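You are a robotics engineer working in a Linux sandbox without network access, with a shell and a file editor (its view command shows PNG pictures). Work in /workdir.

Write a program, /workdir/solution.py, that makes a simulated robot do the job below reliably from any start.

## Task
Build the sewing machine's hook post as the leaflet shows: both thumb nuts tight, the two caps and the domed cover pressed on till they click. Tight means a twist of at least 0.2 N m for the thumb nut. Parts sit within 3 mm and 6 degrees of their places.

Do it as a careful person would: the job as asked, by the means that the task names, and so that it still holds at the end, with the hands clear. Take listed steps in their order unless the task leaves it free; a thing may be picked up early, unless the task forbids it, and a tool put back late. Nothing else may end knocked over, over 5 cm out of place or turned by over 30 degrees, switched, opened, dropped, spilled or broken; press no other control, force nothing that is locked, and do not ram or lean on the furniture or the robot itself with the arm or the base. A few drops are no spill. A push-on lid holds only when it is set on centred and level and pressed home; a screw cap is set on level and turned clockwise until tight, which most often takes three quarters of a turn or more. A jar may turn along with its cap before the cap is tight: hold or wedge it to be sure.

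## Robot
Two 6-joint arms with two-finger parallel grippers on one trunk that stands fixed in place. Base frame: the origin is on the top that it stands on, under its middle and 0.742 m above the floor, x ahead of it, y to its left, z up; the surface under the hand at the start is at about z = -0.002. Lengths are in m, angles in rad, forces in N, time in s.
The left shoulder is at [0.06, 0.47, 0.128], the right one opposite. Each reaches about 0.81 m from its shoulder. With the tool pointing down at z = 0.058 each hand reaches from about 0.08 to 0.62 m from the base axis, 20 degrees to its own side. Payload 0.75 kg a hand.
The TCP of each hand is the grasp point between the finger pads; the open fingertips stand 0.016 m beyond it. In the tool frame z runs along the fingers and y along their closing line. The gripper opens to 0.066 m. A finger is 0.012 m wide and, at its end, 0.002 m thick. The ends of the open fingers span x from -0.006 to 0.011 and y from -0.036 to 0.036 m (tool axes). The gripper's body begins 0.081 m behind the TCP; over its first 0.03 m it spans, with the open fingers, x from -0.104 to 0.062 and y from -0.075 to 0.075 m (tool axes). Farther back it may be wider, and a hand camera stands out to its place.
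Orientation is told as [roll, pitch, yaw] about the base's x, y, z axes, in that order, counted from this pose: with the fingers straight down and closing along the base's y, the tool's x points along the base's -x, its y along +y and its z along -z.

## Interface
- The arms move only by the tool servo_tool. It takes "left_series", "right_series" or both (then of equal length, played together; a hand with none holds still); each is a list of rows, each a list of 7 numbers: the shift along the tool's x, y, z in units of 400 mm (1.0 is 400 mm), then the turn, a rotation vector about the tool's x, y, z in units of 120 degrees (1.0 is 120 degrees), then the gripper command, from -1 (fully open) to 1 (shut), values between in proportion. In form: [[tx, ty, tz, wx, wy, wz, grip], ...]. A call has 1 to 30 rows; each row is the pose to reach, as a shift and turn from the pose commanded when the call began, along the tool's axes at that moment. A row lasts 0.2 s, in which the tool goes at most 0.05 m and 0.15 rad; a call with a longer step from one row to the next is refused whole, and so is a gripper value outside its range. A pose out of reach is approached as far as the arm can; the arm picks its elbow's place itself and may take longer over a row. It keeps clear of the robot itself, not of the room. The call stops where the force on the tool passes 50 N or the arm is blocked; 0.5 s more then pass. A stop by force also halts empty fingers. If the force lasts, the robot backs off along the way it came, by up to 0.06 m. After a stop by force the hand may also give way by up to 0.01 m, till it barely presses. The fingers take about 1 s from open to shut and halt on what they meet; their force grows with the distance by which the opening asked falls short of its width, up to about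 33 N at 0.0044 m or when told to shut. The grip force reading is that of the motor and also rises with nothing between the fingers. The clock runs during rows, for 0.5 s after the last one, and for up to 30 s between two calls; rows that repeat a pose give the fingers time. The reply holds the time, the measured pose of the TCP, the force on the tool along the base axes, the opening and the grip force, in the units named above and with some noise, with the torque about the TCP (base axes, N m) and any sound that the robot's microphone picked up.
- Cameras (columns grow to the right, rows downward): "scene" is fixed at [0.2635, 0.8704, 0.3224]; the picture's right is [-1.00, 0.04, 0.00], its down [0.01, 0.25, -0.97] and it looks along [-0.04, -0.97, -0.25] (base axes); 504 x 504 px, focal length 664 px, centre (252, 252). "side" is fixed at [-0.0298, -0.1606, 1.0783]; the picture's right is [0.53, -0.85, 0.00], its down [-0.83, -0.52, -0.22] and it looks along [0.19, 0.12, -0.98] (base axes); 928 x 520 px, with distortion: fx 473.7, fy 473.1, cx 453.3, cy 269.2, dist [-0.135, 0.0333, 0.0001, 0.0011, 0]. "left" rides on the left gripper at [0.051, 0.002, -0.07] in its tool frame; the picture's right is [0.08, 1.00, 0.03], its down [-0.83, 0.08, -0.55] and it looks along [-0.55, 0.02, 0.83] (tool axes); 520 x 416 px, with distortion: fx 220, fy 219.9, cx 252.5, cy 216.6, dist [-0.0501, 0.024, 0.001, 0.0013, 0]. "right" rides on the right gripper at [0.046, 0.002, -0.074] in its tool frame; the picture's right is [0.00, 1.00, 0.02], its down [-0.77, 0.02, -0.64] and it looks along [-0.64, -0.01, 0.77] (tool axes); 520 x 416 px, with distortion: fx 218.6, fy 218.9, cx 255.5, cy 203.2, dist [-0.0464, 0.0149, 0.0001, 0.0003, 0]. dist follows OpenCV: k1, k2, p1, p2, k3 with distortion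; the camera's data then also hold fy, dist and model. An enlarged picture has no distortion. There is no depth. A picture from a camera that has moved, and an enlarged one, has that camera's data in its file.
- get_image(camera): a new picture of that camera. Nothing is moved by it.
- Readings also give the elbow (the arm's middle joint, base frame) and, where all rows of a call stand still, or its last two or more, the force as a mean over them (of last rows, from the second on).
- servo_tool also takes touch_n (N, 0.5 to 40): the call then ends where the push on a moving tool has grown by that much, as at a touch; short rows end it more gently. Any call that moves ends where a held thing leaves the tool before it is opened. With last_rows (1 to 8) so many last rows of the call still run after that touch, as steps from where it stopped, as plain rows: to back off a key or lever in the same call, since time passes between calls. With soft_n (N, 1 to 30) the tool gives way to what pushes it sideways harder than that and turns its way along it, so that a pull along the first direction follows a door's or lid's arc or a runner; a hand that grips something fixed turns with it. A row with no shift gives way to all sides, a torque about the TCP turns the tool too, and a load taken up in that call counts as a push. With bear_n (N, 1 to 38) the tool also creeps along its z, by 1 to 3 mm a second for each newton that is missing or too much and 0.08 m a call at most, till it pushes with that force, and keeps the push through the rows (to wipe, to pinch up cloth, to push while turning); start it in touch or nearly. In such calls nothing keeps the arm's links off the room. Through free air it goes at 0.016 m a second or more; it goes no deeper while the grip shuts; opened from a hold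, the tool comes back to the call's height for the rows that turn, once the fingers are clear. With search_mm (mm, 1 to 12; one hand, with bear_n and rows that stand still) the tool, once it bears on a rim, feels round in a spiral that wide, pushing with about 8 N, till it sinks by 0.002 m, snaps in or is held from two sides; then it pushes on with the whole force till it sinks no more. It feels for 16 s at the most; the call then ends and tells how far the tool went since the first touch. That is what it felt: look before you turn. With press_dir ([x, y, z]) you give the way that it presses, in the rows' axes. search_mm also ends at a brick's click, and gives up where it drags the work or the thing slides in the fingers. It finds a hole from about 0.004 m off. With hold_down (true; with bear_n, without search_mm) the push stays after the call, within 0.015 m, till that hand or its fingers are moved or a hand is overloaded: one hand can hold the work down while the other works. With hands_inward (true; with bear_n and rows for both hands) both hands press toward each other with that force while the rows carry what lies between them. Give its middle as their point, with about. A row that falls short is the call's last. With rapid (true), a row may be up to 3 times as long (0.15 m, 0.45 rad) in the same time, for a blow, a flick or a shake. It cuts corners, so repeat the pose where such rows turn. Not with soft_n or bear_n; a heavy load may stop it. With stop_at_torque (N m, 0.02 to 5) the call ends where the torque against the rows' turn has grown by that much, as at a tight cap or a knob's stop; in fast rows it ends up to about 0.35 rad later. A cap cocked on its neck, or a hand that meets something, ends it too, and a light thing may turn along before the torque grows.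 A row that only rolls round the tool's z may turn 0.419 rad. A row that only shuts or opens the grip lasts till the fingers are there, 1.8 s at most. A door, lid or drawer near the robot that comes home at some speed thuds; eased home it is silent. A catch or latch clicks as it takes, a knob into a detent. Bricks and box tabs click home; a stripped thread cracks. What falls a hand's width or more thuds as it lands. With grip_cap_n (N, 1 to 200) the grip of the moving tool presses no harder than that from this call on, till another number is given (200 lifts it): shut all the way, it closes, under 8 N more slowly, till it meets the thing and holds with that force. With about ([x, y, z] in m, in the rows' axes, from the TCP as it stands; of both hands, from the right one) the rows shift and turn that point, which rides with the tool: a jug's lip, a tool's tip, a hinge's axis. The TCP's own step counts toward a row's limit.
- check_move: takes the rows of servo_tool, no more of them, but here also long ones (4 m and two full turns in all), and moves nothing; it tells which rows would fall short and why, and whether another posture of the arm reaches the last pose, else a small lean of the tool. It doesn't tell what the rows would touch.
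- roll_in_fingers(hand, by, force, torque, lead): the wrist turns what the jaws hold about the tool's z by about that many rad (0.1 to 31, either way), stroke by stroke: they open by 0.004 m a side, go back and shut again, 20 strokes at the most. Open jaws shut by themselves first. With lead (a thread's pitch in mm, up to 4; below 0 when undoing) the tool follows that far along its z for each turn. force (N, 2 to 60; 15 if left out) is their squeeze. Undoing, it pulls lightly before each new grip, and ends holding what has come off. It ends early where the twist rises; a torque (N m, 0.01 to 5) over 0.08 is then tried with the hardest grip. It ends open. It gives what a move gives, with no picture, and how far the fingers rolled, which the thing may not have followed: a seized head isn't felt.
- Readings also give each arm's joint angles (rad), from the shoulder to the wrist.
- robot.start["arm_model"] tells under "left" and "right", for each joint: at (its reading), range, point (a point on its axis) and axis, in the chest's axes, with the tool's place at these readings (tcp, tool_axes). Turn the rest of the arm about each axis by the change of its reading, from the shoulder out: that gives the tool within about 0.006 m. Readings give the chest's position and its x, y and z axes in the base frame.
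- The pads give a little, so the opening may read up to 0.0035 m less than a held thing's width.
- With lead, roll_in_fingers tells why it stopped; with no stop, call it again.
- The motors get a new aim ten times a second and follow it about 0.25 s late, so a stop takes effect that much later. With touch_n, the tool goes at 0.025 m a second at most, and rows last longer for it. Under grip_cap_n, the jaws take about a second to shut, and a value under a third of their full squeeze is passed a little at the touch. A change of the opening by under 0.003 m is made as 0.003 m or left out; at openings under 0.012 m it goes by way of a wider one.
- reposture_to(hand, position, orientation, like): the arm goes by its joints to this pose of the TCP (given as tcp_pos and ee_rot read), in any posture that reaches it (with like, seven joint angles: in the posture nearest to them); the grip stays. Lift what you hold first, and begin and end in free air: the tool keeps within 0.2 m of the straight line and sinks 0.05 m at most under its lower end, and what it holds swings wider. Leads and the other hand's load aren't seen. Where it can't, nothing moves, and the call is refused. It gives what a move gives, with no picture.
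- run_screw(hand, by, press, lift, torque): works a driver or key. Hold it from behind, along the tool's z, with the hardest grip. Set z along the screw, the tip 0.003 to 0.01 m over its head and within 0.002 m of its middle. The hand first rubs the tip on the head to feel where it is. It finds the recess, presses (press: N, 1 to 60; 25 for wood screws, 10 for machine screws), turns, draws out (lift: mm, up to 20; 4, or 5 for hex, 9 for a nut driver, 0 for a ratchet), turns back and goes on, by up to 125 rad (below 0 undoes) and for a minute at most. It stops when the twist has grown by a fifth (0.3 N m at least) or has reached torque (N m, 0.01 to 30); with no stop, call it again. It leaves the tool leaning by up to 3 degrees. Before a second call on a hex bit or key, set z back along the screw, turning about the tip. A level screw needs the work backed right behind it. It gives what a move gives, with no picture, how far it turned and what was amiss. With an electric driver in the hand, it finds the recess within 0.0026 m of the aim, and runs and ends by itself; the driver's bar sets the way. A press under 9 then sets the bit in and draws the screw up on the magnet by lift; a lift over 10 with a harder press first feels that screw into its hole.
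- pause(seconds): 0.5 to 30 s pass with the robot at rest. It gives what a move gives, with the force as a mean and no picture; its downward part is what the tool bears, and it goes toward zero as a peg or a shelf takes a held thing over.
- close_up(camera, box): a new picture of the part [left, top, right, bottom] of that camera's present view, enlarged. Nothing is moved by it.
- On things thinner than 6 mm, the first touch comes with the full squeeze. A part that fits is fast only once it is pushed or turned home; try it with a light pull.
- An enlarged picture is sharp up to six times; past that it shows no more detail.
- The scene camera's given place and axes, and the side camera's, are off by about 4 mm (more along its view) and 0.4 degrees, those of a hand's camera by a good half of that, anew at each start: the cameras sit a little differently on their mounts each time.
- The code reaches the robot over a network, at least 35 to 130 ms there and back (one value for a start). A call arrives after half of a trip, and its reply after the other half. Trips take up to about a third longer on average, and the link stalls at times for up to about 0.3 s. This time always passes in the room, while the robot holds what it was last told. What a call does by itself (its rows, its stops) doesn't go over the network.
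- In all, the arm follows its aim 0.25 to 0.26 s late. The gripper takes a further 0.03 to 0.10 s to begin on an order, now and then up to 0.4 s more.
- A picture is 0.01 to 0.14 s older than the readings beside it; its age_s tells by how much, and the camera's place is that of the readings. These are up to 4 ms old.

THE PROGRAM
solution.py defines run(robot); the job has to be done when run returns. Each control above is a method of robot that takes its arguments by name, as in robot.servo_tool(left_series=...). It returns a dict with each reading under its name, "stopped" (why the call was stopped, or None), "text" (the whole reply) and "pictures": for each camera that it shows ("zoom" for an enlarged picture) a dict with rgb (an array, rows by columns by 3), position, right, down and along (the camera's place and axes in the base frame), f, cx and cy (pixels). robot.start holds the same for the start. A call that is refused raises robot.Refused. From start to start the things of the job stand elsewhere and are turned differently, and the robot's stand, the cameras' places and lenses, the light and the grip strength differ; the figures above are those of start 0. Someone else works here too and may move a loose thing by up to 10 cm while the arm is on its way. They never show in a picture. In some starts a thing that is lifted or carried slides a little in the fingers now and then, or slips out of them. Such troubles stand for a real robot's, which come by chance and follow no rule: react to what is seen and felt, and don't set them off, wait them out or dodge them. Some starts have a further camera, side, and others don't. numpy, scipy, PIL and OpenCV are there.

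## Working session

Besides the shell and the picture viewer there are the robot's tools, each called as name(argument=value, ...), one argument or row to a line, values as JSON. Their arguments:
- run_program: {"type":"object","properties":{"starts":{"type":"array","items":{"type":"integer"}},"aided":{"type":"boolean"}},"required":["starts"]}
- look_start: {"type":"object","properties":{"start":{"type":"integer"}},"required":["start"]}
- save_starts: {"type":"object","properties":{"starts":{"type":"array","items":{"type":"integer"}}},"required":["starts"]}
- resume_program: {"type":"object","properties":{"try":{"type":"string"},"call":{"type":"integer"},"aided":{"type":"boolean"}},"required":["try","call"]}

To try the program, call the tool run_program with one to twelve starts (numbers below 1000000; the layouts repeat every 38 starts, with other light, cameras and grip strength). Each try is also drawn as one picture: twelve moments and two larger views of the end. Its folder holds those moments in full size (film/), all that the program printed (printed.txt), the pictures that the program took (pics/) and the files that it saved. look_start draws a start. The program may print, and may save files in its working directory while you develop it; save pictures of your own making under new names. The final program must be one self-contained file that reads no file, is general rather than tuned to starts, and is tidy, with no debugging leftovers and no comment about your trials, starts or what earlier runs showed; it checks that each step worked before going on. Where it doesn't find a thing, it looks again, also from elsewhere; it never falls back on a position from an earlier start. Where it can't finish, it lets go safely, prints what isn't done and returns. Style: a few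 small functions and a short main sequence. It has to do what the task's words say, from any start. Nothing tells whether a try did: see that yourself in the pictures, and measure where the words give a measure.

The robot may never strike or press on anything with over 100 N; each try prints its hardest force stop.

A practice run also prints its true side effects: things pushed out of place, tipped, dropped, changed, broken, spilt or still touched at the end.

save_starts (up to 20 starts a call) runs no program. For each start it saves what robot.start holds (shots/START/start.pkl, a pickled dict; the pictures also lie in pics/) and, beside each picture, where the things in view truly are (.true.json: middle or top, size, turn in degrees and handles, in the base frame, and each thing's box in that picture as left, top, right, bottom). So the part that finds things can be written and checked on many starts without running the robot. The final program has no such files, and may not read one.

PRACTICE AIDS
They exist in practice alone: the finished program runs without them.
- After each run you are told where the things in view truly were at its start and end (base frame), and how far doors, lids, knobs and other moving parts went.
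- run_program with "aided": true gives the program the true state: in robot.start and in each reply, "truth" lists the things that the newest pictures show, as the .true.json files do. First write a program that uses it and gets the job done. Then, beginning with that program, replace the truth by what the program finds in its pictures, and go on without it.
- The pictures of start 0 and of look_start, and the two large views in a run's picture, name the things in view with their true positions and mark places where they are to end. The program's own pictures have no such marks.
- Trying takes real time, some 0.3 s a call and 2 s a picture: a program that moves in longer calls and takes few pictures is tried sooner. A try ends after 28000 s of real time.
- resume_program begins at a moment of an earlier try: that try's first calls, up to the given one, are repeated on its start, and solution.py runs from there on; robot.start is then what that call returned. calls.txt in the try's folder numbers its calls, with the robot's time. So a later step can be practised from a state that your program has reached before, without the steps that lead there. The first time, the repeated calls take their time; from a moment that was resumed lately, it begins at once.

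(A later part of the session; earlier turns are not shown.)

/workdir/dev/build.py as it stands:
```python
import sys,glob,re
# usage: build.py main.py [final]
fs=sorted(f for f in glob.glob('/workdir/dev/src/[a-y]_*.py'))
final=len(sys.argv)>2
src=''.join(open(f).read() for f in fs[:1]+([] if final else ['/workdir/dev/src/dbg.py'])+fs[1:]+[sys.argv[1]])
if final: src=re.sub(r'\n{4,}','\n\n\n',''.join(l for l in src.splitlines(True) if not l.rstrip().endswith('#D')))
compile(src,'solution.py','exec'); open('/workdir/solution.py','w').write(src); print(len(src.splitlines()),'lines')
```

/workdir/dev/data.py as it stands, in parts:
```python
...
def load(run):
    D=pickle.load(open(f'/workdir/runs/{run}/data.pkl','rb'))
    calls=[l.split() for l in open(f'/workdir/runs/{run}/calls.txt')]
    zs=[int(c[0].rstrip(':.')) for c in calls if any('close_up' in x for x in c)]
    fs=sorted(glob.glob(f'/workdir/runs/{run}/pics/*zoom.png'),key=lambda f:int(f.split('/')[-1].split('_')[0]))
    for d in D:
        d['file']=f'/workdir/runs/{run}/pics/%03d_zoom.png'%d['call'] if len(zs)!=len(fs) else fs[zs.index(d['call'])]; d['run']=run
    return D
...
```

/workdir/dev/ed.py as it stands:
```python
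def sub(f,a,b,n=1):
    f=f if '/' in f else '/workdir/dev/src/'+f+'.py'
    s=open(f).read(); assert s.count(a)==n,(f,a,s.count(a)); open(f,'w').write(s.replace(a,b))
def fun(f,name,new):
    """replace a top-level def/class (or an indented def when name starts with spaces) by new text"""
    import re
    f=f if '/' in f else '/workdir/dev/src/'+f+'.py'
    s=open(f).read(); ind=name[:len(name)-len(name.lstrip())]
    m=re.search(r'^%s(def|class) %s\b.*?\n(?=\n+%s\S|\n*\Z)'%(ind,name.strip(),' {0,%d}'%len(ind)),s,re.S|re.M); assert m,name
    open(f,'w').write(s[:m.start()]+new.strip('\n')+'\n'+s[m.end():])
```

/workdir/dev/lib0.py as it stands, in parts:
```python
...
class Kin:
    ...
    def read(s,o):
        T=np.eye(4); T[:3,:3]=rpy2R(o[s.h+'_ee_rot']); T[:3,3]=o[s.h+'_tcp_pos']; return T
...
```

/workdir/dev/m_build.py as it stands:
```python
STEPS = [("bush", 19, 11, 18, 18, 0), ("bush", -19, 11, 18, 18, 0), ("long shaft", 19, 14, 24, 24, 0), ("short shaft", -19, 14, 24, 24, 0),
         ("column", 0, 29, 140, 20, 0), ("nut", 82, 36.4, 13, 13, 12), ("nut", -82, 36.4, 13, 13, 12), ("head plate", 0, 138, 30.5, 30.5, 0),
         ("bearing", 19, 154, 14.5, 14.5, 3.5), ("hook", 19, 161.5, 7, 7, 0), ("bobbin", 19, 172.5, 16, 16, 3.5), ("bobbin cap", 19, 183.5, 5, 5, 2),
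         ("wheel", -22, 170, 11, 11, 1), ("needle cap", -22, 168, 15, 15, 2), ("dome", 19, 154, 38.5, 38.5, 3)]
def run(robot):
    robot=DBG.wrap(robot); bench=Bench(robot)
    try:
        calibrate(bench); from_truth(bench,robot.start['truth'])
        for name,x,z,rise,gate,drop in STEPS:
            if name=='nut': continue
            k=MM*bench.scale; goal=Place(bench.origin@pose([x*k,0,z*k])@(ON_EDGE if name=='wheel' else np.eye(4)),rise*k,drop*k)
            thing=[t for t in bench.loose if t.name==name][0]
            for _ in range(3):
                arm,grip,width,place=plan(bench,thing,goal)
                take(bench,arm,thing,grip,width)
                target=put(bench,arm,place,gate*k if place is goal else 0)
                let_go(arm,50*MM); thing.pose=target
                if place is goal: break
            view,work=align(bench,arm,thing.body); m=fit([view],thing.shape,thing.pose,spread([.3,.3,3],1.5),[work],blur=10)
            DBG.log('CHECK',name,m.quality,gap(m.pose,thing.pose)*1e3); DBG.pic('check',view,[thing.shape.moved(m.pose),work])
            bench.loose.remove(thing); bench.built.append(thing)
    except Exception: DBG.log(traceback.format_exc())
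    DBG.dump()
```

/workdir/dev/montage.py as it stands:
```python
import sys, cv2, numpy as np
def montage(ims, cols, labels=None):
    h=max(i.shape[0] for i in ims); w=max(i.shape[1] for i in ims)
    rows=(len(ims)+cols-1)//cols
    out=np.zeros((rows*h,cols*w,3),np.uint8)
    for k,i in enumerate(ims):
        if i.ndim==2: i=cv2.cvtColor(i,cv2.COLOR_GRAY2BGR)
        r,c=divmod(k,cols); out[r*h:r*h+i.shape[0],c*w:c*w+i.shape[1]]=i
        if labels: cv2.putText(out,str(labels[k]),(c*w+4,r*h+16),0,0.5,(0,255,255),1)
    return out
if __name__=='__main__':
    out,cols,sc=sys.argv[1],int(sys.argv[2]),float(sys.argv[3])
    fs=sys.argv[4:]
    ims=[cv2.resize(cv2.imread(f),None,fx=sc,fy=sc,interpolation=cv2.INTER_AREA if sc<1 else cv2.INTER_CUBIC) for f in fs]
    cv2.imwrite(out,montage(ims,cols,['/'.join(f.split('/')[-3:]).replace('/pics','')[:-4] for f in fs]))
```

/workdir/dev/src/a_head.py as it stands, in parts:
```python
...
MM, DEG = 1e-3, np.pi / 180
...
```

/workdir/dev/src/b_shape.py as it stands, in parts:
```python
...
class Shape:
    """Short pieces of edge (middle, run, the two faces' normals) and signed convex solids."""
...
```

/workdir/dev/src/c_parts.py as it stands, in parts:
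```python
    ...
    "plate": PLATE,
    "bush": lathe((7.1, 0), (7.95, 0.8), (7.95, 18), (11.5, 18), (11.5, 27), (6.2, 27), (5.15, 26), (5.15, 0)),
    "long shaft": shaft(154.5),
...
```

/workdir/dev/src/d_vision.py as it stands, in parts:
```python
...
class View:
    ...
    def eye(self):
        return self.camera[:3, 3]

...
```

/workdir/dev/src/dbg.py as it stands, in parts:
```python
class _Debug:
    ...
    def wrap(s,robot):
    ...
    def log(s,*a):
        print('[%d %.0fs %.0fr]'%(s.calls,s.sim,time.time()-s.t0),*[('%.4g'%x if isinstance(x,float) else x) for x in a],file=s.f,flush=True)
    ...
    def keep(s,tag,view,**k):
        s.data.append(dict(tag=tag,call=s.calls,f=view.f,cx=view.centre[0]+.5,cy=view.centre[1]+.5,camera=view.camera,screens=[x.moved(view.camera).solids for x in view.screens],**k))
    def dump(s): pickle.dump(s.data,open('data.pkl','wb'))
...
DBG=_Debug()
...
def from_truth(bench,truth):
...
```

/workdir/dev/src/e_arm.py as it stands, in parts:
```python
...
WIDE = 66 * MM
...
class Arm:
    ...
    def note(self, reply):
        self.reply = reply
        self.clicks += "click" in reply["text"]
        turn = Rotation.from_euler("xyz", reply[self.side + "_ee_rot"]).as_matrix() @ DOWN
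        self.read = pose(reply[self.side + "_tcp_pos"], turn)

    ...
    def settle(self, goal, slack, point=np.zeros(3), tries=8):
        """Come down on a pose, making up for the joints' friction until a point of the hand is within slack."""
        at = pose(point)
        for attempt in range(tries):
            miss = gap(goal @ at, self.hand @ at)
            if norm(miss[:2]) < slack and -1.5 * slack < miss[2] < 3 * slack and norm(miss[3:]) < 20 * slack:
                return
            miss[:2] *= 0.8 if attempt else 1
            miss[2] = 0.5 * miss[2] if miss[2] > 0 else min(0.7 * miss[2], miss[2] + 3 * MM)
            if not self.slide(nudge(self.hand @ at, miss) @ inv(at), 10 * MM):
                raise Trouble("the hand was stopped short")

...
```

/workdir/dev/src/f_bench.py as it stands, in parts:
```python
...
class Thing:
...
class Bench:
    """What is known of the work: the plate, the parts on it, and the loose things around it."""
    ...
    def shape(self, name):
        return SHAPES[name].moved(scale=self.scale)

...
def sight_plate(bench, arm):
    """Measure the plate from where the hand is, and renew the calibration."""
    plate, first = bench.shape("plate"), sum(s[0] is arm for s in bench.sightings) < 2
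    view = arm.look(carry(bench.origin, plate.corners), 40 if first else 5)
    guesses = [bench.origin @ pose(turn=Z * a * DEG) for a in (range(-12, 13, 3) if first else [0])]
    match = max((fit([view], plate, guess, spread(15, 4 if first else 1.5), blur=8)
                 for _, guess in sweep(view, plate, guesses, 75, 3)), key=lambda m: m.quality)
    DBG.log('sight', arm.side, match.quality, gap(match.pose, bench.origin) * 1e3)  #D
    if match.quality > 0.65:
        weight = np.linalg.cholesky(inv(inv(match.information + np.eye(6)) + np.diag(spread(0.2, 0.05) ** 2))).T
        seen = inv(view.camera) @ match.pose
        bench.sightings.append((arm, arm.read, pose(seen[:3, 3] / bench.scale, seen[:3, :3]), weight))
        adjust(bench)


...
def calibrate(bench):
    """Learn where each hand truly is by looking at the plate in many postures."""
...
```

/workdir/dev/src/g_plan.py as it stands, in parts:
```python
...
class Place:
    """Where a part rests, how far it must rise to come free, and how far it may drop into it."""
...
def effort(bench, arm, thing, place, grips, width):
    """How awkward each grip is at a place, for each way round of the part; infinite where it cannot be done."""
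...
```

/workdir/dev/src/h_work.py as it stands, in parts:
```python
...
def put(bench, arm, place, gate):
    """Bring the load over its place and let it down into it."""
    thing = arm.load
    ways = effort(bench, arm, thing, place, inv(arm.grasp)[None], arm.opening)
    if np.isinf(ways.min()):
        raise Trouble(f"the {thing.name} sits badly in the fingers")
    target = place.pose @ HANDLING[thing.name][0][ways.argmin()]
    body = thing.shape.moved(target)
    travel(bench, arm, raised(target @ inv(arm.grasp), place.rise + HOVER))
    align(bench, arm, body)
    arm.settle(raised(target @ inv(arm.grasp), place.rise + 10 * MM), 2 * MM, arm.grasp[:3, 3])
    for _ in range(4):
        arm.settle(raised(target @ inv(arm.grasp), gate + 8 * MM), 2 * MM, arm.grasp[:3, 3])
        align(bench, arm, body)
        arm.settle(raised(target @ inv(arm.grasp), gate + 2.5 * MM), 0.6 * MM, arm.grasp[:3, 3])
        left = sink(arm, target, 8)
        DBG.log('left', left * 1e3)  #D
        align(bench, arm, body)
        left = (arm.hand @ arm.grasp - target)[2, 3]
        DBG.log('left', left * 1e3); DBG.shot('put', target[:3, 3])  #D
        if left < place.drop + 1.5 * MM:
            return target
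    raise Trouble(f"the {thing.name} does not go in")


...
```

View /tmp/a.jpg

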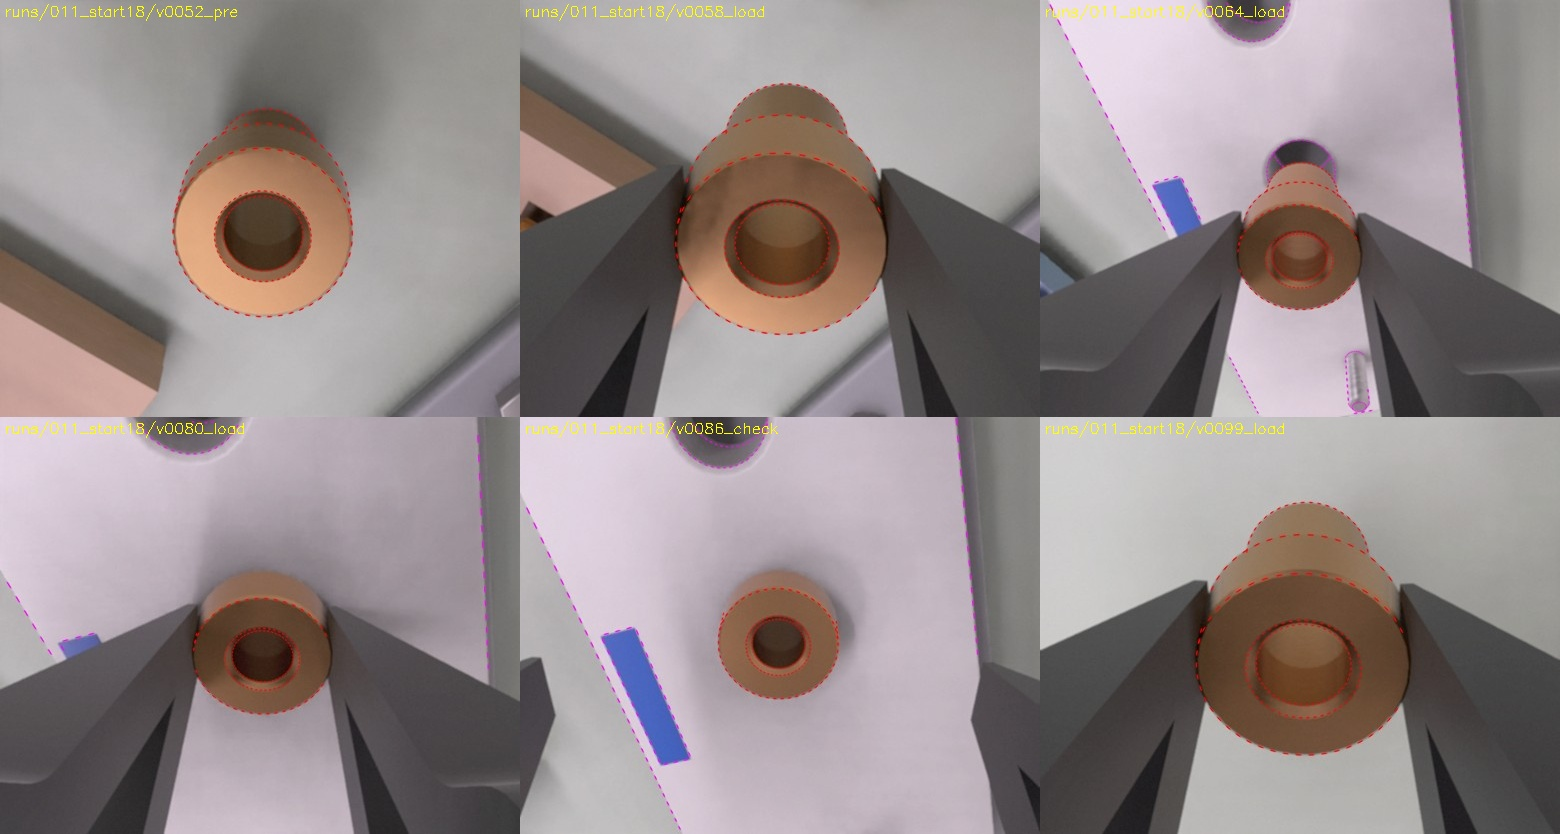

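```bash
cd /workdir; cat >> dev/src/dbg.py <<'E'
def save_state(bench,k):
    th=lambda L:[(t.name,t.pose) for t in L]
    pickle.dump(dict(k=k,calls=DBG.calls,scale=bench.scale,origin=bench.origin,built=th(bench.built),loose=th(bench.loose),leaflet=bench.leaflet and bench.leaflet.solids,
        arms=[{n:getattr(a,n) for n in('errors','mount','seen_mount','given_mount','shoulder','links','limits')}|dict(lens=dict(a.lens,rgb=a.lens['rgb'][...,:0])) for a in bench.arms]),open('state_%02d_%d.pkl'%(k,DBG.calls),'wb'))
def load_state(robot,f):
    S=pickle.load(open(f,'rb')); bench=object.__new__(Bench); bench.arms=[]
    for side,d in zip(('left','right'),S['arms']):
        a=object.__new__(Arm); a.__dict__.update(d,robot=robot,side=side,clicks=0,fix=np.eye(4),jaws=WIDE,load=None,grasp=None); a.note(robot.start); bench.arms.append(a)
    bench.__dict__.update(random=np.random.default_rng(0),scale=S['scale'],origin=S['origin'],leaflet=S['leaflet'] and Shape(np.zeros((0,4,3)),S['leaflet']),unseen=[],sightings=[],letdowns=[])
    bench.built,bench.loose=([Thing(n,bench.shape(n),p) for n,p in S[k]] for k in('built','loose')); DBG.calls=S['calls']
    return bench,S['k']
RESUME=None
E
python3 - <<'E'
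exec(open('/workdir/dev/ed.py').read())
sub('dev/build.py',"final=len(sys.argv)>2","final=sys.argv[2:]==['final']")
sub('dev/build.py',"compile(src","if sys.argv[2:] and not final: f=glob.glob('/workdir/runs/%s/state_%02d_*.pkl'%(sys.argv[2],int(sys.argv[3])))[0]; print(f); src=src.replace('RESUME=None','RESUME=%r'%f)\ncompile(src")
sub('dev/m_build.py',"robot=DBG.wrap(robot); bench=Bench(robot)","robot=DBG.wrap(robot); first=0")
sub('dev/m_build.py',"""        calibrate(bench); from_truth(bench,robot.start['truth'])
        for name,x,z,rise,gate,drop in STEPS:
""","""        if RESUME: bench,first=load_state(robot,RESUME)
        else: bench=Bench(robot); calibrate(bench); from_truth(bench,robot.start['truth'])
        for i,(name,x,z,rise,gate,drop) in list(enumerate(STEPS))[first:]:
            save_state(bench,i)
""")
sub('e_arm',"            if norm(miss[:2]) < slack and -1.5 * slack < miss[2] < 3 * slack","            DBG.log('  settle', miss * 1e3, self.force) if slack < MM else 0  #D\n            if norm(miss[:2]) < slack and -1.5 * slack < miss[2] < 2 * slack")
sub('h_work',"effort(bench, arm, thing, place, inv","effort(bench, arm, thing, Place(place.pose, place.rise, place.drop + 6 * MM), inv")
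sub('c_parts',"(11.5, 18), (11.5, 27), (6.2","(11.5, 18), (11.5, 26.5), (11, 27), (6.2")
sub('f_bench',"    DBG.log('sight',","    DBG.keep('sight', view, pose=match.pose, scale=bench.scale, side=arm.side, read=arm.read, mount=arm.seen_mount)  #D\n    DBG.log('sight',")
E
python3 dev/build.py dev/m_build.py
```

```text
1121 lines
```

run_program(
  starts=[18,36,4],
  aided=true,
)

```text
start 18: the program ran to its end; ended at 440 s after 429 calls; force stops 0; side effects: post bearing is still touched; picture: runs/012_start18/film.png
truly, at the start (base frame, m): flanged bush middle [0.273, 0.22, 0.007], turned 75.0 degrees; short feed shaft middle [0.358, 0.393, 0.067], turned -51.0 degrees; flanged bush middle [0.117, 0.285, 0.007], turned 34.0 degrees; long hook shaft middle [0.356, 0.313, 0.077], turned -101.0 degrees; post column middle [0.294, -0.285, 0.051], turned -64.0 degrees; head plate middle [0.134, -0.019, 0.008], turned -158.0 degrees; ball bearing middle [0.126, -0.115, -0.003], turned -93.0 degrees; rotary hook middle [0.127, 0.089, 0.007], turned 168.0 degrees; green bobbin middle [0.359, 0.16, -0.001], turned -38.0 degrees; feed wheel middle [0.206, 0.235, 0.012], turned 99.0 degrees; thumb nut middle [0.054, 0.178, 0.006], turned 31.0 degrees; thumb nut middle [0.024, 0.338, 0.006], turned 64.0 degrees; bobbin cap middle [0.161, -0.292, -0.002], turned -14.0 degrees; needle plate cap middle [0.35, 0.076, 0.0], turned -143.0 degrees; domed cover middle [0.166, -0.175, 0.014], turned -36.0 degrees; shaft block middle [0.357, 0.353, 0.008], turned -91.0 degrees
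truly, at the end (base frame, m): flanged bush middle [0.258, 0.018, 0.017], turned -71.0 degrees; short feed shaft middle [0.255, 0.055, 0.074], turned -178.0 degrees; flanged bush middle [0.255, 0.055, 0.017], turned 5.0 degrees; long hook shaft middle [0.258, 0.018, 0.084], turned -102.0 degrees; post column middle [0.257, 0.036, 0.079], turned -86.0 degrees; head plate middle [0.257, 0.037, 0.146], turned -86.0 degrees; ball bearing middle [0.259, 0.018, 0.16], turned -11.0 degrees; rotary hook middle [0.127, 0.089, 0.007], turned 168.0 degrees; green bobbin middle [0.359, 0.16, -0.001], turned -38.0 degrees; feed wheel middle [0.206, 0.235, 0.012], turned 99.0 degrees; thumb nut middle [0.054, 0.178, 0.006], turned 31.0 degrees; thumb nut middle [0.024, 0.338, 0.006], turned 64.0 degrees; bobbin cap middle [0.161, -0.292, -0.002], turned -14.0 degrees; needle plate cap middle [0.35, 0.076, 0.0], turned -143.0 degrees; domed cover middle [0.166, -0.175, 0.014], turned -36.0 degrees; leaflet middle [0.528, 0.038, 0.118], turned -86.0 degrees

start 36: the program ran to its end; ended at 80 s after 43 calls; force stops 0; side effects: none; picture: runs/012_start36/film.png
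truly, at the start (base frame, m): flanged bush middle [0.379, 0.297, 0.003], turned 48.0 degrees; short feed shaft middle [0.276, -0.412, 0.059], turned -80.0 degrees; flanged bush middle [0.266, 0.325, 0.003], turned 160.0 degrees; long hook shaft middle [0.295, -0.34, 0.068], turned -81.0 degrees; post column middle [0.442, 0.168, 0.044], turned 75.0 degrees; head plate middle [0.156, -0.328, 0.004], turned -114.0 degrees; ball bearing middle [0.347, -0.241, -0.007], turned -49.0 degrees; rotary hook middle [0.396, -0.049, 0.003], turned 80.0 degrees; green bobbin middle [0.089, -0.009, -0.005], turned 36.0 degrees; feed wheel middle [0.368, -0.129, 0.008], turned 62.0 degrees; thumb nut middle [0.194, 0.063, 0.002], turned -83.0 degrees; thumb nut middle [0.505, 0.201, 0.002], turned 45.0 degrees; bobbin cap middle [0.218, -0.018, -0.006], turned 143.0 degrees; needle plate cap middle [0.446, 0.005, -0.003], turned 60.0 degrees; domed cover middle [0.114, -0.197, 0.01], turned -77.0 degrees; slotted block middle [0.37, -0.13, -0.003], turned -116.0 degrees
truly, at the end (base frame, m): flanged bush middle [0.379, 0.297, 0.003], turned 48.0 degrees; short feed shaft middle [0.276, -0.412, 0.059], turned -80.0 degrees; flanged bush middle [0.266, 0.325, 0.003], turned 160.0 degrees; long hook shaft middle [0.295, -0.34, 0.068], turned -81.0 degrees; post column middle [0.442, 0.168, 0.044], turned 75.0 degrees; head plate middle [0.156, -0.328, 0.004], turned -114.0 degrees; ball bearing middle [0.347, -0.241, -0.007], turned -49.0 degrees; rotary hook middle [0.396, -0.049, 0.003], turned 80.0 degrees; green bobbin middle [0.089, -0.009, -0.005], turned 36.0 degrees; feed wheel middle [0.368, -0.129, 0.008], turned 62.0 degrees; thumb nut middle [0.194, 0.063,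 0.002], turned -83.0 degrees; bobbin cap middle [0.218, -0.018, -0.006], turned 143.0 degrees; needle plate cap middle [0.446, 0.005, -0.003], turned 60.0 degrees; domed cover middle [0.114, -0.197, 0.01], turned -77.0 degrees; slotted block middle [0.37, -0.13, -0.003], turned -116.0 degrees; shaft block middle [0.286, -0.376, 0.004], turned -105.0 degrees

start 4: the program ran to its end; ended at 184 s after 155 calls; force stops 0; side effects: post bush0 is still touched; picture: runs/012_start4/film.png
truly, at the start (base frame, m): flanged bush middle [0.358, 0.288, 0.008], turned -118.0 degrees; short feed shaft middle [0.306, 0.22, 0.073], turned 4.0 degrees; flanged bush middle [0.337, -0.256, 0.008], turned 6.0 degrees; long hook shaft middle [0.289, 0.304, 0.083], turned 137.0 degrees; post column middle [0.452, -0.351, 0.056], turned -173.0 degrees; head plate middle [-0.052, -0.194, 0.01], turned -26.0 degrees; ball bearing middle [0.351, -0.127, -0.002], turned -151.0 degrees; rotary hook middle [0.14, -0.05, 0.008], turned -180.0 degrees; green bobbin middle [0.037, 0.072, 0.0], turned 92.0 degrees; feed wheel middle [0.22, 0.128, 0.014], turned -88.0 degrees; thumb nut middle [0.161, 0.035, 0.007], turned 54.0 degrees; thumb nut middle [0.408, -0.034, 0.007], turned 64.0 degrees; bobbin cap middle [0.192, -0.215, -0.001], turned -74.0 degrees; needle plate cap middle [0.407, -0.146, 0.002], turned -161.0 degrees; domed cover middle [0.115, -0.206, 0.016], turned -145.0 degrees; leaflet middle [0.524, 0.032, 0.12], turned -80.0 degrees
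truly, at the end (base frame, m): flanged bush middle [0.255, -0.074, 0.038], turned -35.0 degrees; short feed shaft middle [0.306, 0.22, 0.073], turned 4.0 degrees; flanged bush middle [0.337, -0.256, 0.008], turned 6.0 degrees; long hook shaft middle [0.289, 0.304, 0.083], turned 137.0 degrees; post column middle [0.452, -0.351, 0.056], turned -173.0 degrees; head plate middle [-0.052, -0.194, 0.01], turned -26.0 degrees; ball bearing middle [0.351, -0.127, -0.002], turned -151.0 degrees; rotary hook middle [0.14, -0.05, 0.008], turned -180.0 degrees; green bobbin middle [0.037, 0.072, 0.0], turned 92.0 degrees; feed wheel middle [0.22, 0.128, 0.014], turned -88.0 degrees; thumb nut middle [0.161, 0.035, 0.007], turned 54.0 degrees; thumb nut middle [0.408, -0.034, 0.007], turned 64.0 degrees; bobbin cap middle [0.192, -0.215, -0.001], turned -74.0 degrees; needle plate cap middle [0.407, -0.146, 0.002], turned -161.0 degrees; domed cover middle [0.115, -0.206, 0.016], turned -145.0 degrees; slotted block middle [0.222, 0.128, 0.002], turned -86.0 degrees
```

```bash
cd /workdir; for s in 18 36 4; do echo == $s; grep -E "calibrated|true scale|plan|gripped|left [-0-9.]*$|CHECK|Trouble|Error| [lr] [0-9]" runs/012_start$s/log.txt | cut -c1-230 | tr -s ' ' | sed 's/\[array.*//' ; done
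```

```text
== 18
[46 90s 70r] calibrated 0.9909 [ 251.43 37.28 -4.71 0. 0. -1493.88] 
[46 90s 70r] true scale 1 level -0.007
[46 90s 70r] plan bush 0.5118 via 0 left 0 lean 0
[59 109s 81r] gripped 21.5 22.79 [-0.55 -0.51 -0.91 -2.91 2.01 -3.33]
[78 130s 101r] left -0.01098
[79 130s 101r] left 0.1128
[85 134s 106r] CHECK bush 0.6867 [ 0.14 -0.15 0.09 10.11 0.58 -0.31]
[85 134s 106r] plan bush 0.5561 via 0 left 0 lean 0
[94 145s 113r] gripped 21.5 22.79 [ 0.58 -0.13 0.71 2.59 1.83 -2.97]
[110 159s 127r] left -0.07954
[111 159s 128r] left 0.2152
[117 164s 133r] CHECK bush 0.6864 [-0.24 0.4 -0.02 -9.29 -5.15 0.5 ]
[117 164s 133r] plan long shaft 0.5204 via 0 left 0 lean -15
[129 174s 139r] gripped 9.2 9.909 [-0.26 0.38 0.3 -0.66 -0.76 -0.32]
[149 192s 155r] left 22.98
[150 192s 156r] left 22.93
[172 208s 173r] left -1.141
[173 208s 174r] left -0.6825
[179 212s 178r] CHECK long shaft 0.6918 [ 0.23 -0.45 -0.22 -1.9 3.44 0.62]
[179 212s 178r] plan short shaft 0.551 via 0 left 0 lean -15
[191 225s 186r] gripped 9.2 9.909 [-0.15 -0.49 -1.27 4.62 1.27 -2.31]
[217 250s 208r] left -1.041
[218 250s 208r] left -1.213
[224 254s 213r] CHECK short shaft 0.6666 [ 0.22 -0.39 -1.99 3.19 0.43 0.39]
[224 254s 213r] plan column 1.093 via 0 right 1 lean -30
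[238 272s 223r] gripped 41.7 41.62 [-0.37 0.38 -0.85 -0.94 0.59 5.14]
[269 303s 250r] left 1.225
[270 303s 251r] left -0.2409
[276 307s 255r] CHECK column 0.806 [ 0.18 0.55 -1.61 -11.5 -2.48 -2.54]
[276 307s 255r] plan head plate 0.7085 via 0 left 0 lean -15
[295 332s 270r] gripped 41.9 41.62 [-0.19 2.37 -0.86 13.5 2.9 -1.3 ]
[315 353s 293r] left 1.195
[316 353s 294r] left 0.3984
[322 357s 299r] CHECK head plate 0.6778 [ 0. 0.49 -0.06 2.82 2.22 -4.12]
[322 357s 299r] plan bearing 0.6411 via 0 right 1 lean -15
[340 377s 310r] gripped 20.4 21.8 [ 0.51 -0.45 -1.91 -2.63 -0.64 -3.24]
[363 398s 333r] left 12.17
[364 398s 334r] left 11.83
[387 414s 370r] left 11.23
[388 414s 371r] left 11.64
[405 426s 392r] left 10.45
[406 426s 393r] left 10.29
[426 440s 421r] left 10.53
[427 440s 422r] left 10.11
 raise Trouble(f"the {thing.name} does not go in")
<run_path>.Trouble: the bearing does not go in
== 36
[43 80s 61r] calibrated 0.933 [ 298.43 -82.17 -12.23 -0. -0. -1781.15] 
[43 80s 61r] true scale 0.933 level -0.01
[43 80s 62r] plan bush inf via 0 left 0 lean -90
 arm,grip,width,place=plan(bench,thing,goal)
 File "solution.py", line 973, in plan
 raise Trouble(f"no hand can take the {thing.name}")
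<run_path>.Trouble: no hand can take the bush
== 4
[46 91s 68r] calibrated 1.067 [ 256.58 -46.24 -7.82 0. 0. -1398.71] 
[46 91s 68r] true scale 1.072 level -0.006
[46 91s 69r] plan bush 0.9204 via 0 left 0 lean -15
[64 115s 82r] gripped 23.8 24.53 [-0.03 0.26 -1.65 1.16 -1.34 3.06]
[84 134s 101r] left 17.64
[85 134s 101r] left 17.59
[109 153s 120r] left 2.41
[110 153s 121r] left 2.315
[131 169s 136r] left 1.292
[132 169s 137r] left 1.852
[152 184s 150r] left 19.46
[153 184s 150r] left 19.51
 raise Trouble(f"the {thing.name} does not go in")
<run_path>.Trouble: the bush does not go in
```

```bash
cd /workdir; cat > dev/lg <<'E'
#!/bin/bash
# lg RUN from to [grep]
awk -v a=$2 -v b=$3 '{n=substr($1,2)+0; if(n>=a&&n<=b)print}' /workdir/runs/$1/log.txt | grep -E "${4:-.}" | sed -E 's/^\[([0-9]+) [0-9]+s [0-9]+r\]/\1/; s/(\.[0-9])[0-9]([] ])/\1\2/g; s/\[ +/[/g' | tr -s ' ' | cut -c1-${W:-200}
E
chmod +x dev/lg; dev/lg 012_start18 343 388; dev/lg 012_start4 66 111;  python3 dev/montage.py /tmp/a.jpg 3 1 runs/012_start18/v03{4[2-9],5,6[0-5]}*.jpg runs/012_start4/v0{085,110}*.jpg
```

```text
344 align 0.6614 [-1.4 1.8 -0.4 -9.2 -7.4 -5.9 ]
344 load 0.788 [-0.3 0.0 0.6 0.7 -7.9 0.0]
349 align 0.6597 [0.1 0.1 -0.0 0.0 -0.3 -1.2]
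349 load 0.7747 [-0.0 -0.0 0.0 -0.0 -2.5 -0.0]
349 settle [-0.4 -0.9 -6.7 -0.3 2.5 -1.4] [0.8 0.6 2.8]
350 settle [0.7 1.1 3.3 6.9 -2.7 -0.1] [2.1 3.4 1.5]
351 settle [1.2 1.0 3.4 7.7 -0.9 0.3] [-2.4 -5.2 -1.5]
352 settle [0.3 -0.1 2.4 3.8 2.8 -1.1] [-0.2 -1.9 -0.3]
353 settle [0.9 -0.8 2.4 0.5 -0.0 0.0] [0.3 1. 0.8]
354 settle [0.9 -0.8 2.4 0.4 0.0 -1.9] [-0.3 -0.6 -1.8]
355 settle [-0.3 -0.2 2.2 0.4 0.0 -1.9] [-1.3 -1.1 -3.3]
356 settle [-0.2 0.0 2.1 2.2 -0.7 -2.0] [-0.1 0.5 -2.3]
357 sink [-0.2 -0.1 -14.7 -0.3 -1.7 -0.4] [3.6 10.2 2.2]
358 sink [-0.5 -0.9 -14.0 -3.0 -0.5 -0.3] [3.6 9.5 2.4]
359 sink [-0.3 -0.6 -12.0 -9.5 2.1 1.1] [3.6 9.9 5.9]
360 sink [-0.5 -0.9 -12.1 -18.2 4.7 1.2] [2.4 9.3 7.4]
361 sink [-0.5 -1.0 -12.1 -17.8 5.6 2.5] [1.8 5.5 7.4]
362 sink [-0.6 -1.0 -12.1 -17.4 6.5 0.7] [0. 0.5 8.4]
363 sink [-0.8 -0.7 -12.1 -19.7 8.5 4.1] [1. 2.8 14.1]
363 left 12.17
364 align 0.6432 [0.0 -0.1 0.2 -1.1 -1.5 1.7]
364 load 0.7954 [-0.0 0.0 0. 0.4 1.6 -0.1]
364 left 11.83
375 align 0.6864 [-0.2 0.4 -0.1 1.4 -1.0 5.1]
375 load 0.7898 [0.0 -0.0 -0.0 1.1 2.3 -0.4]
375 settle [-0.2 -0.0 -4.6 2.6 -2.0 4.7] [1.4 2.8 -5.5]
376 settle [-0.4 -0.1 -5.2 -2.1 -1.7 6.0] [4.8 12.5 0.6]
377 settle [-1. 0.4 -1.4 -3.3 6.1 1.2] [5.6 13.9 2. ]
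378 settle [-0.9 0.3 -0.5 -2.2 6.8 -5.4] [5. 13.1 1.6]
379 settle [-0.2 0.6 -0.4 -2.5 0.6 -0.9] [1.1 2.2 -4.7]
380 settle [-0.2 0.6 -0.4 -2.5 0.6 -0.9] [0.7 2. -5.1]
381 settle [0.4 0.3 -3.1 -4.1 -0.8 0.3] [-1.5 -3.8 -5.1]
382 settle [0.4 0.3 -3.3 -4.1 -0.8 0.3] [0.7 0.9 -1.5]
383 sink [-0.1 0.5 -20.2 -1.6 2.3 0.3 ] [-0.6 -3.6 -2.7]
384 sink [-0.6 -0.2 -20.5 -7.2 4.6 0.5] [-2.1 -5.9 -2.4]
385 sink [-0.6 -0.2 -17.7 -7.1 4.6 3.7 ] [0.8 0.6 1.7]
386 sink [-0.8 -0.4 -15.9 -7.2 4.6 1.8] [1.6 0.2 2.4]
387 sink [-0.9 -0.5 -11.2 -8.1 5.0 2.2 ] [1.5 3.1 5.4]
387 left 11.23
388 align 0.6549 [0.7 -0.2 -0.1 0.5 1.1 4.7]
388 load 0.8081 [-0. -0. 0.0 -0.6 -1.1 0.1]
388 left 11.64
66 load 0.725 [0.4 -0.3 -0.8 0.6 1.2 -4.7]
68 align 0.9003 [-0.4 -0.0 0.4 0.7 9.0 1.0]
68 load 0.7771 [-0.0 0.0 0.1 0.8 0.4 -0.8]
73 align 0.8384 [-0.1 -0.2 -0.2 0.3 1.7 -0.5]
73 load 0.7844 [-0. -0.0 -0.0 0.1 -0.2 -0.1]
73 settle [-0.4 1.4 -6.9 3.5 0.0 -3.2] [0.9 -1. 1.8]
74 settle [0.0 -0.9 -2.6 -2.5 -1.5 -1.9] [0.2 -2.4 3.5]
75 settle [0.2 -1.5 -1.0 -3.2 0.1 -2.1] [-0.9 -0.5 2.1]
76 settle [0.2 -1.4 0.1 -5.0 -0.6 -2.1] [-0.5 1.3 1.3]
77 settle [-0. 0.3 2.6 1.7 -2.7 8.6] [1.9 -4.5 2. ]
78 settle [-1.3 -0.9 3.1 -4.0 1.8 -2.2] [-3.7 8.4 -1.8]
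79 settle [-0.5 -0.8 2.9 -3.9 1.8 -2.2] [0.6 -1.6 0.4]
80 settle [0.1 -0.4 2.8 -2.3 -1.6 -2.2] [0.4 0.8 -0.3]
81 sink [0.1 -0.4 -18.8 -2.3 -1.6 -2.2] [-0.2 1.5 -1.6]
82 sink [0.0 -0.1 -18.9 -1.4 -1.2 -2.2] [-0.4 1.3 0.3]
83 sink [-0.5 1.7 -19.3 7.6 2.8 -2.6] [0.6 -1.6 1.8]
84 sink [-0.3 1.3 -17.6 7.2 1.5 -3.2 ] [1.6 -3.7 9.1]
84 left 17.64
85 align 0.8388 [0.0 -0.0 0.2 -0.9 -0.7 0.1]
85 load 0.7611 [0.1 0.0 -0.1 -2.2 36.1 -0.3]
85 left 17.59
93 align 0.8485 [0.2 0.0 0.2 -0.4 0.6 -0.3]
93 load 0.7932 [-0.3 -0.0 -0.0 -0.0 -108.9 0.7]
93 settle [-0.7 1.2 -2.6 96.7 47.1 -2.6] [0. 1.7 -4.8]
94 settle [2.0 3.3 -15.9 27.8 11.3 7.1] [-3.3 12.7 -2.5]
95 settle [1.3 1.4 -3.7 -2.9 -2.5 1.6] [-5.7 13.9 -2.9]
96 settle [-0.4 1.7 -3.9 0.6 -0.9 0.8] [0.8 0.7 2. ]
97 settle [-0.8 1.2 0.0 2.5 -0.2 -0.3] [2.1 -4.9 1.5]
98 settle [-0.3 -0.2 2.8 -1.8 -2.3 -2.2] [2.1 -7.7 1.2]
99 settle [0.1 -0.3 5.0 -0.9 -1.9 -1.8] [3.7 -11. 0.2]
100 settle [0.3 -0.4 5.6 -1.8 -2.3 -1.8] [1. -2.1 -2.5]
101 sink [0.6 -1.3 -16.1 -5.4 -4.0 -2.0] [-0.8 -1.3 -3.7]
102 sink [0.7 -1.3 -16.1 -5.4 -4.0 -2.0] [0.1 0. -3. ]
103 sink [0.3 -0.8 -16.2 -2.5 -0.5 -2.1] [0.1 2.9 -0.9]
104 sink [0.3 -0.1 -15.9 0.1 0.6 -0.9] [0.4 -1.9 2.3]
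105 sink [-0.0 1.0 -14.4 6.4 3.4 0.7] [0.3 -0.9 2.9]
106 sink [-0.2 0.8 -11.4 7.5 5.9 0.9] [-0.1 0. 2. ]
107 sink [-0.3 0.9 -6.9 5.3 5.9 1.1] [-0.7 1.1 3.9]
108 sink [-0.0 0.7 -3.1 5.4 5.8 1.6] [-0.4 0.5 4. ]
109 sink [-0.1 0.7 -2.4 5.4 5.7 1.6] [0. -0.1 13.8]
109 left 2.41
110 align 0.9791 [-0.1 -0.0 -0.1 -1.2 1.2 1.2]
110 load 0.7774 [-0.0 0.0 0.2 0.8 29.2 0.3]
110 left 2.315[ WARN:0@0.014] global loadsave.cpp:275 findDecoder imread_('runs/012_start18/v035*.jpg'): can't open/read file: check file path/integrity
Traceback (most recent call last):
  File "/workdir/dev/montage.py", line 14, in <module>
    ims=[cv2.resize(cv2.imread(f),None,fx=sc,fy=sc,interpolation=cv2.INTER_AREA if sc<1 else cv2.INTER_CUBIC) for f in fs]
         ~~~~~~~~~~^^^^^^^^^^^^^^^^^^^^^^^^^^^^^^^^^^^^^^^^^^^^^^^^^^^^^^^^^^^^^^^^^^^^^^^^^^^^^^^^^^^^^^^^^^
cv2.error: OpenCV(4.12.0) /io/opencv/modules/imgproc/src/resize.cpp:4208: error: (-215:Assertion failed) !ssize.empty() in function 'resize'
```

View /tmp/a.jpg

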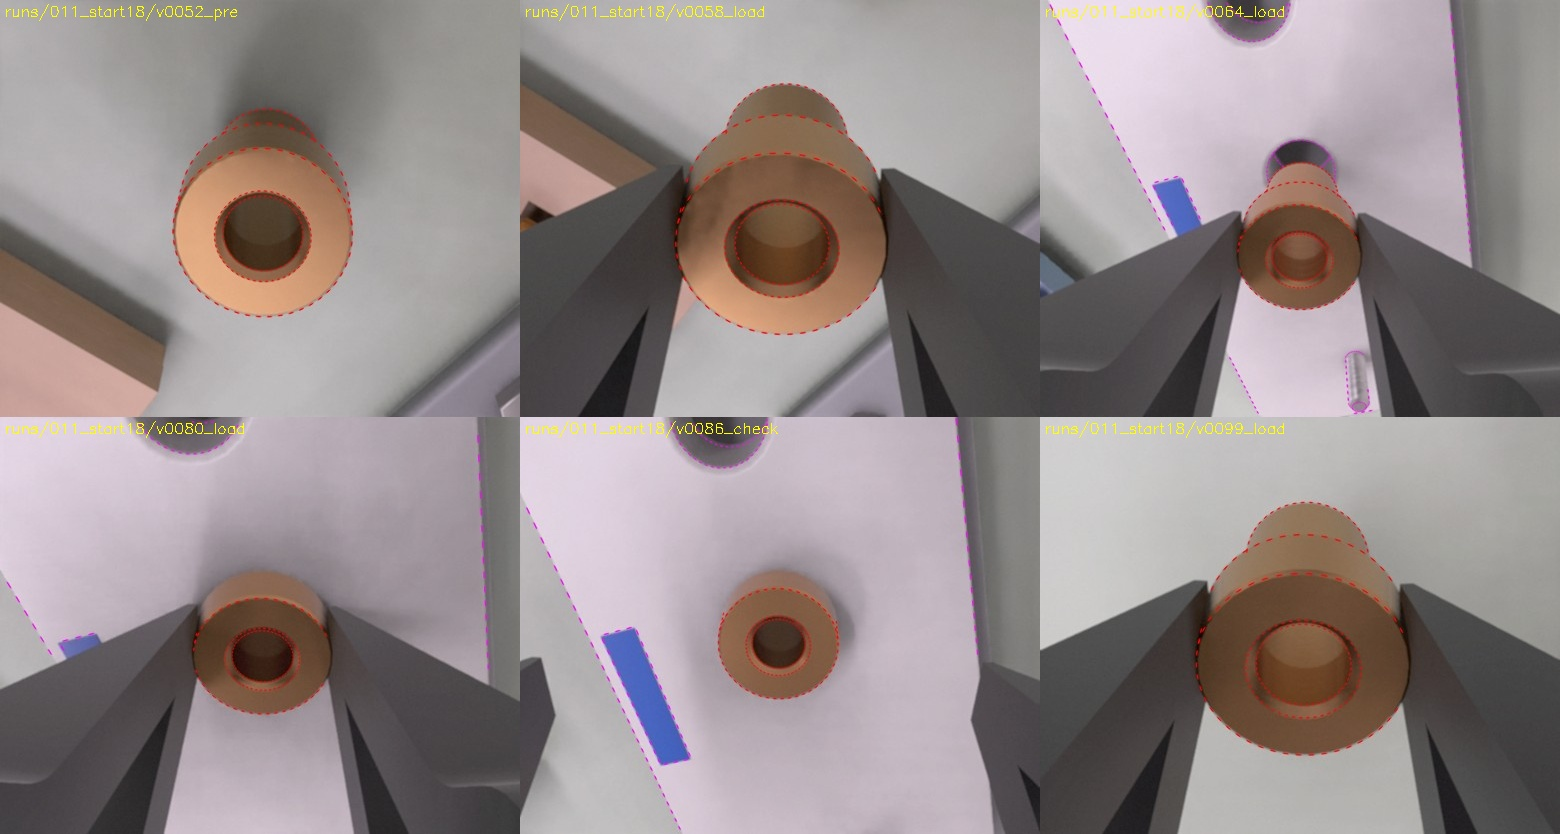

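```bash
cd /workdir; sed -i 's/    fs=sys.argv\[4:\]/    import os; fs=[f for f in sys.argv[4:] if os.path.exists(f)]/' dev/montage.py; rm /tmp/a.jpg; python3 dev/montage.py /tmp/a.jpg 3 1 runs/012_start18/v03{49,64,65}*.jpg runs/012_start4/v0{085,110,111}*.jpg
```

```text
(no output)
```

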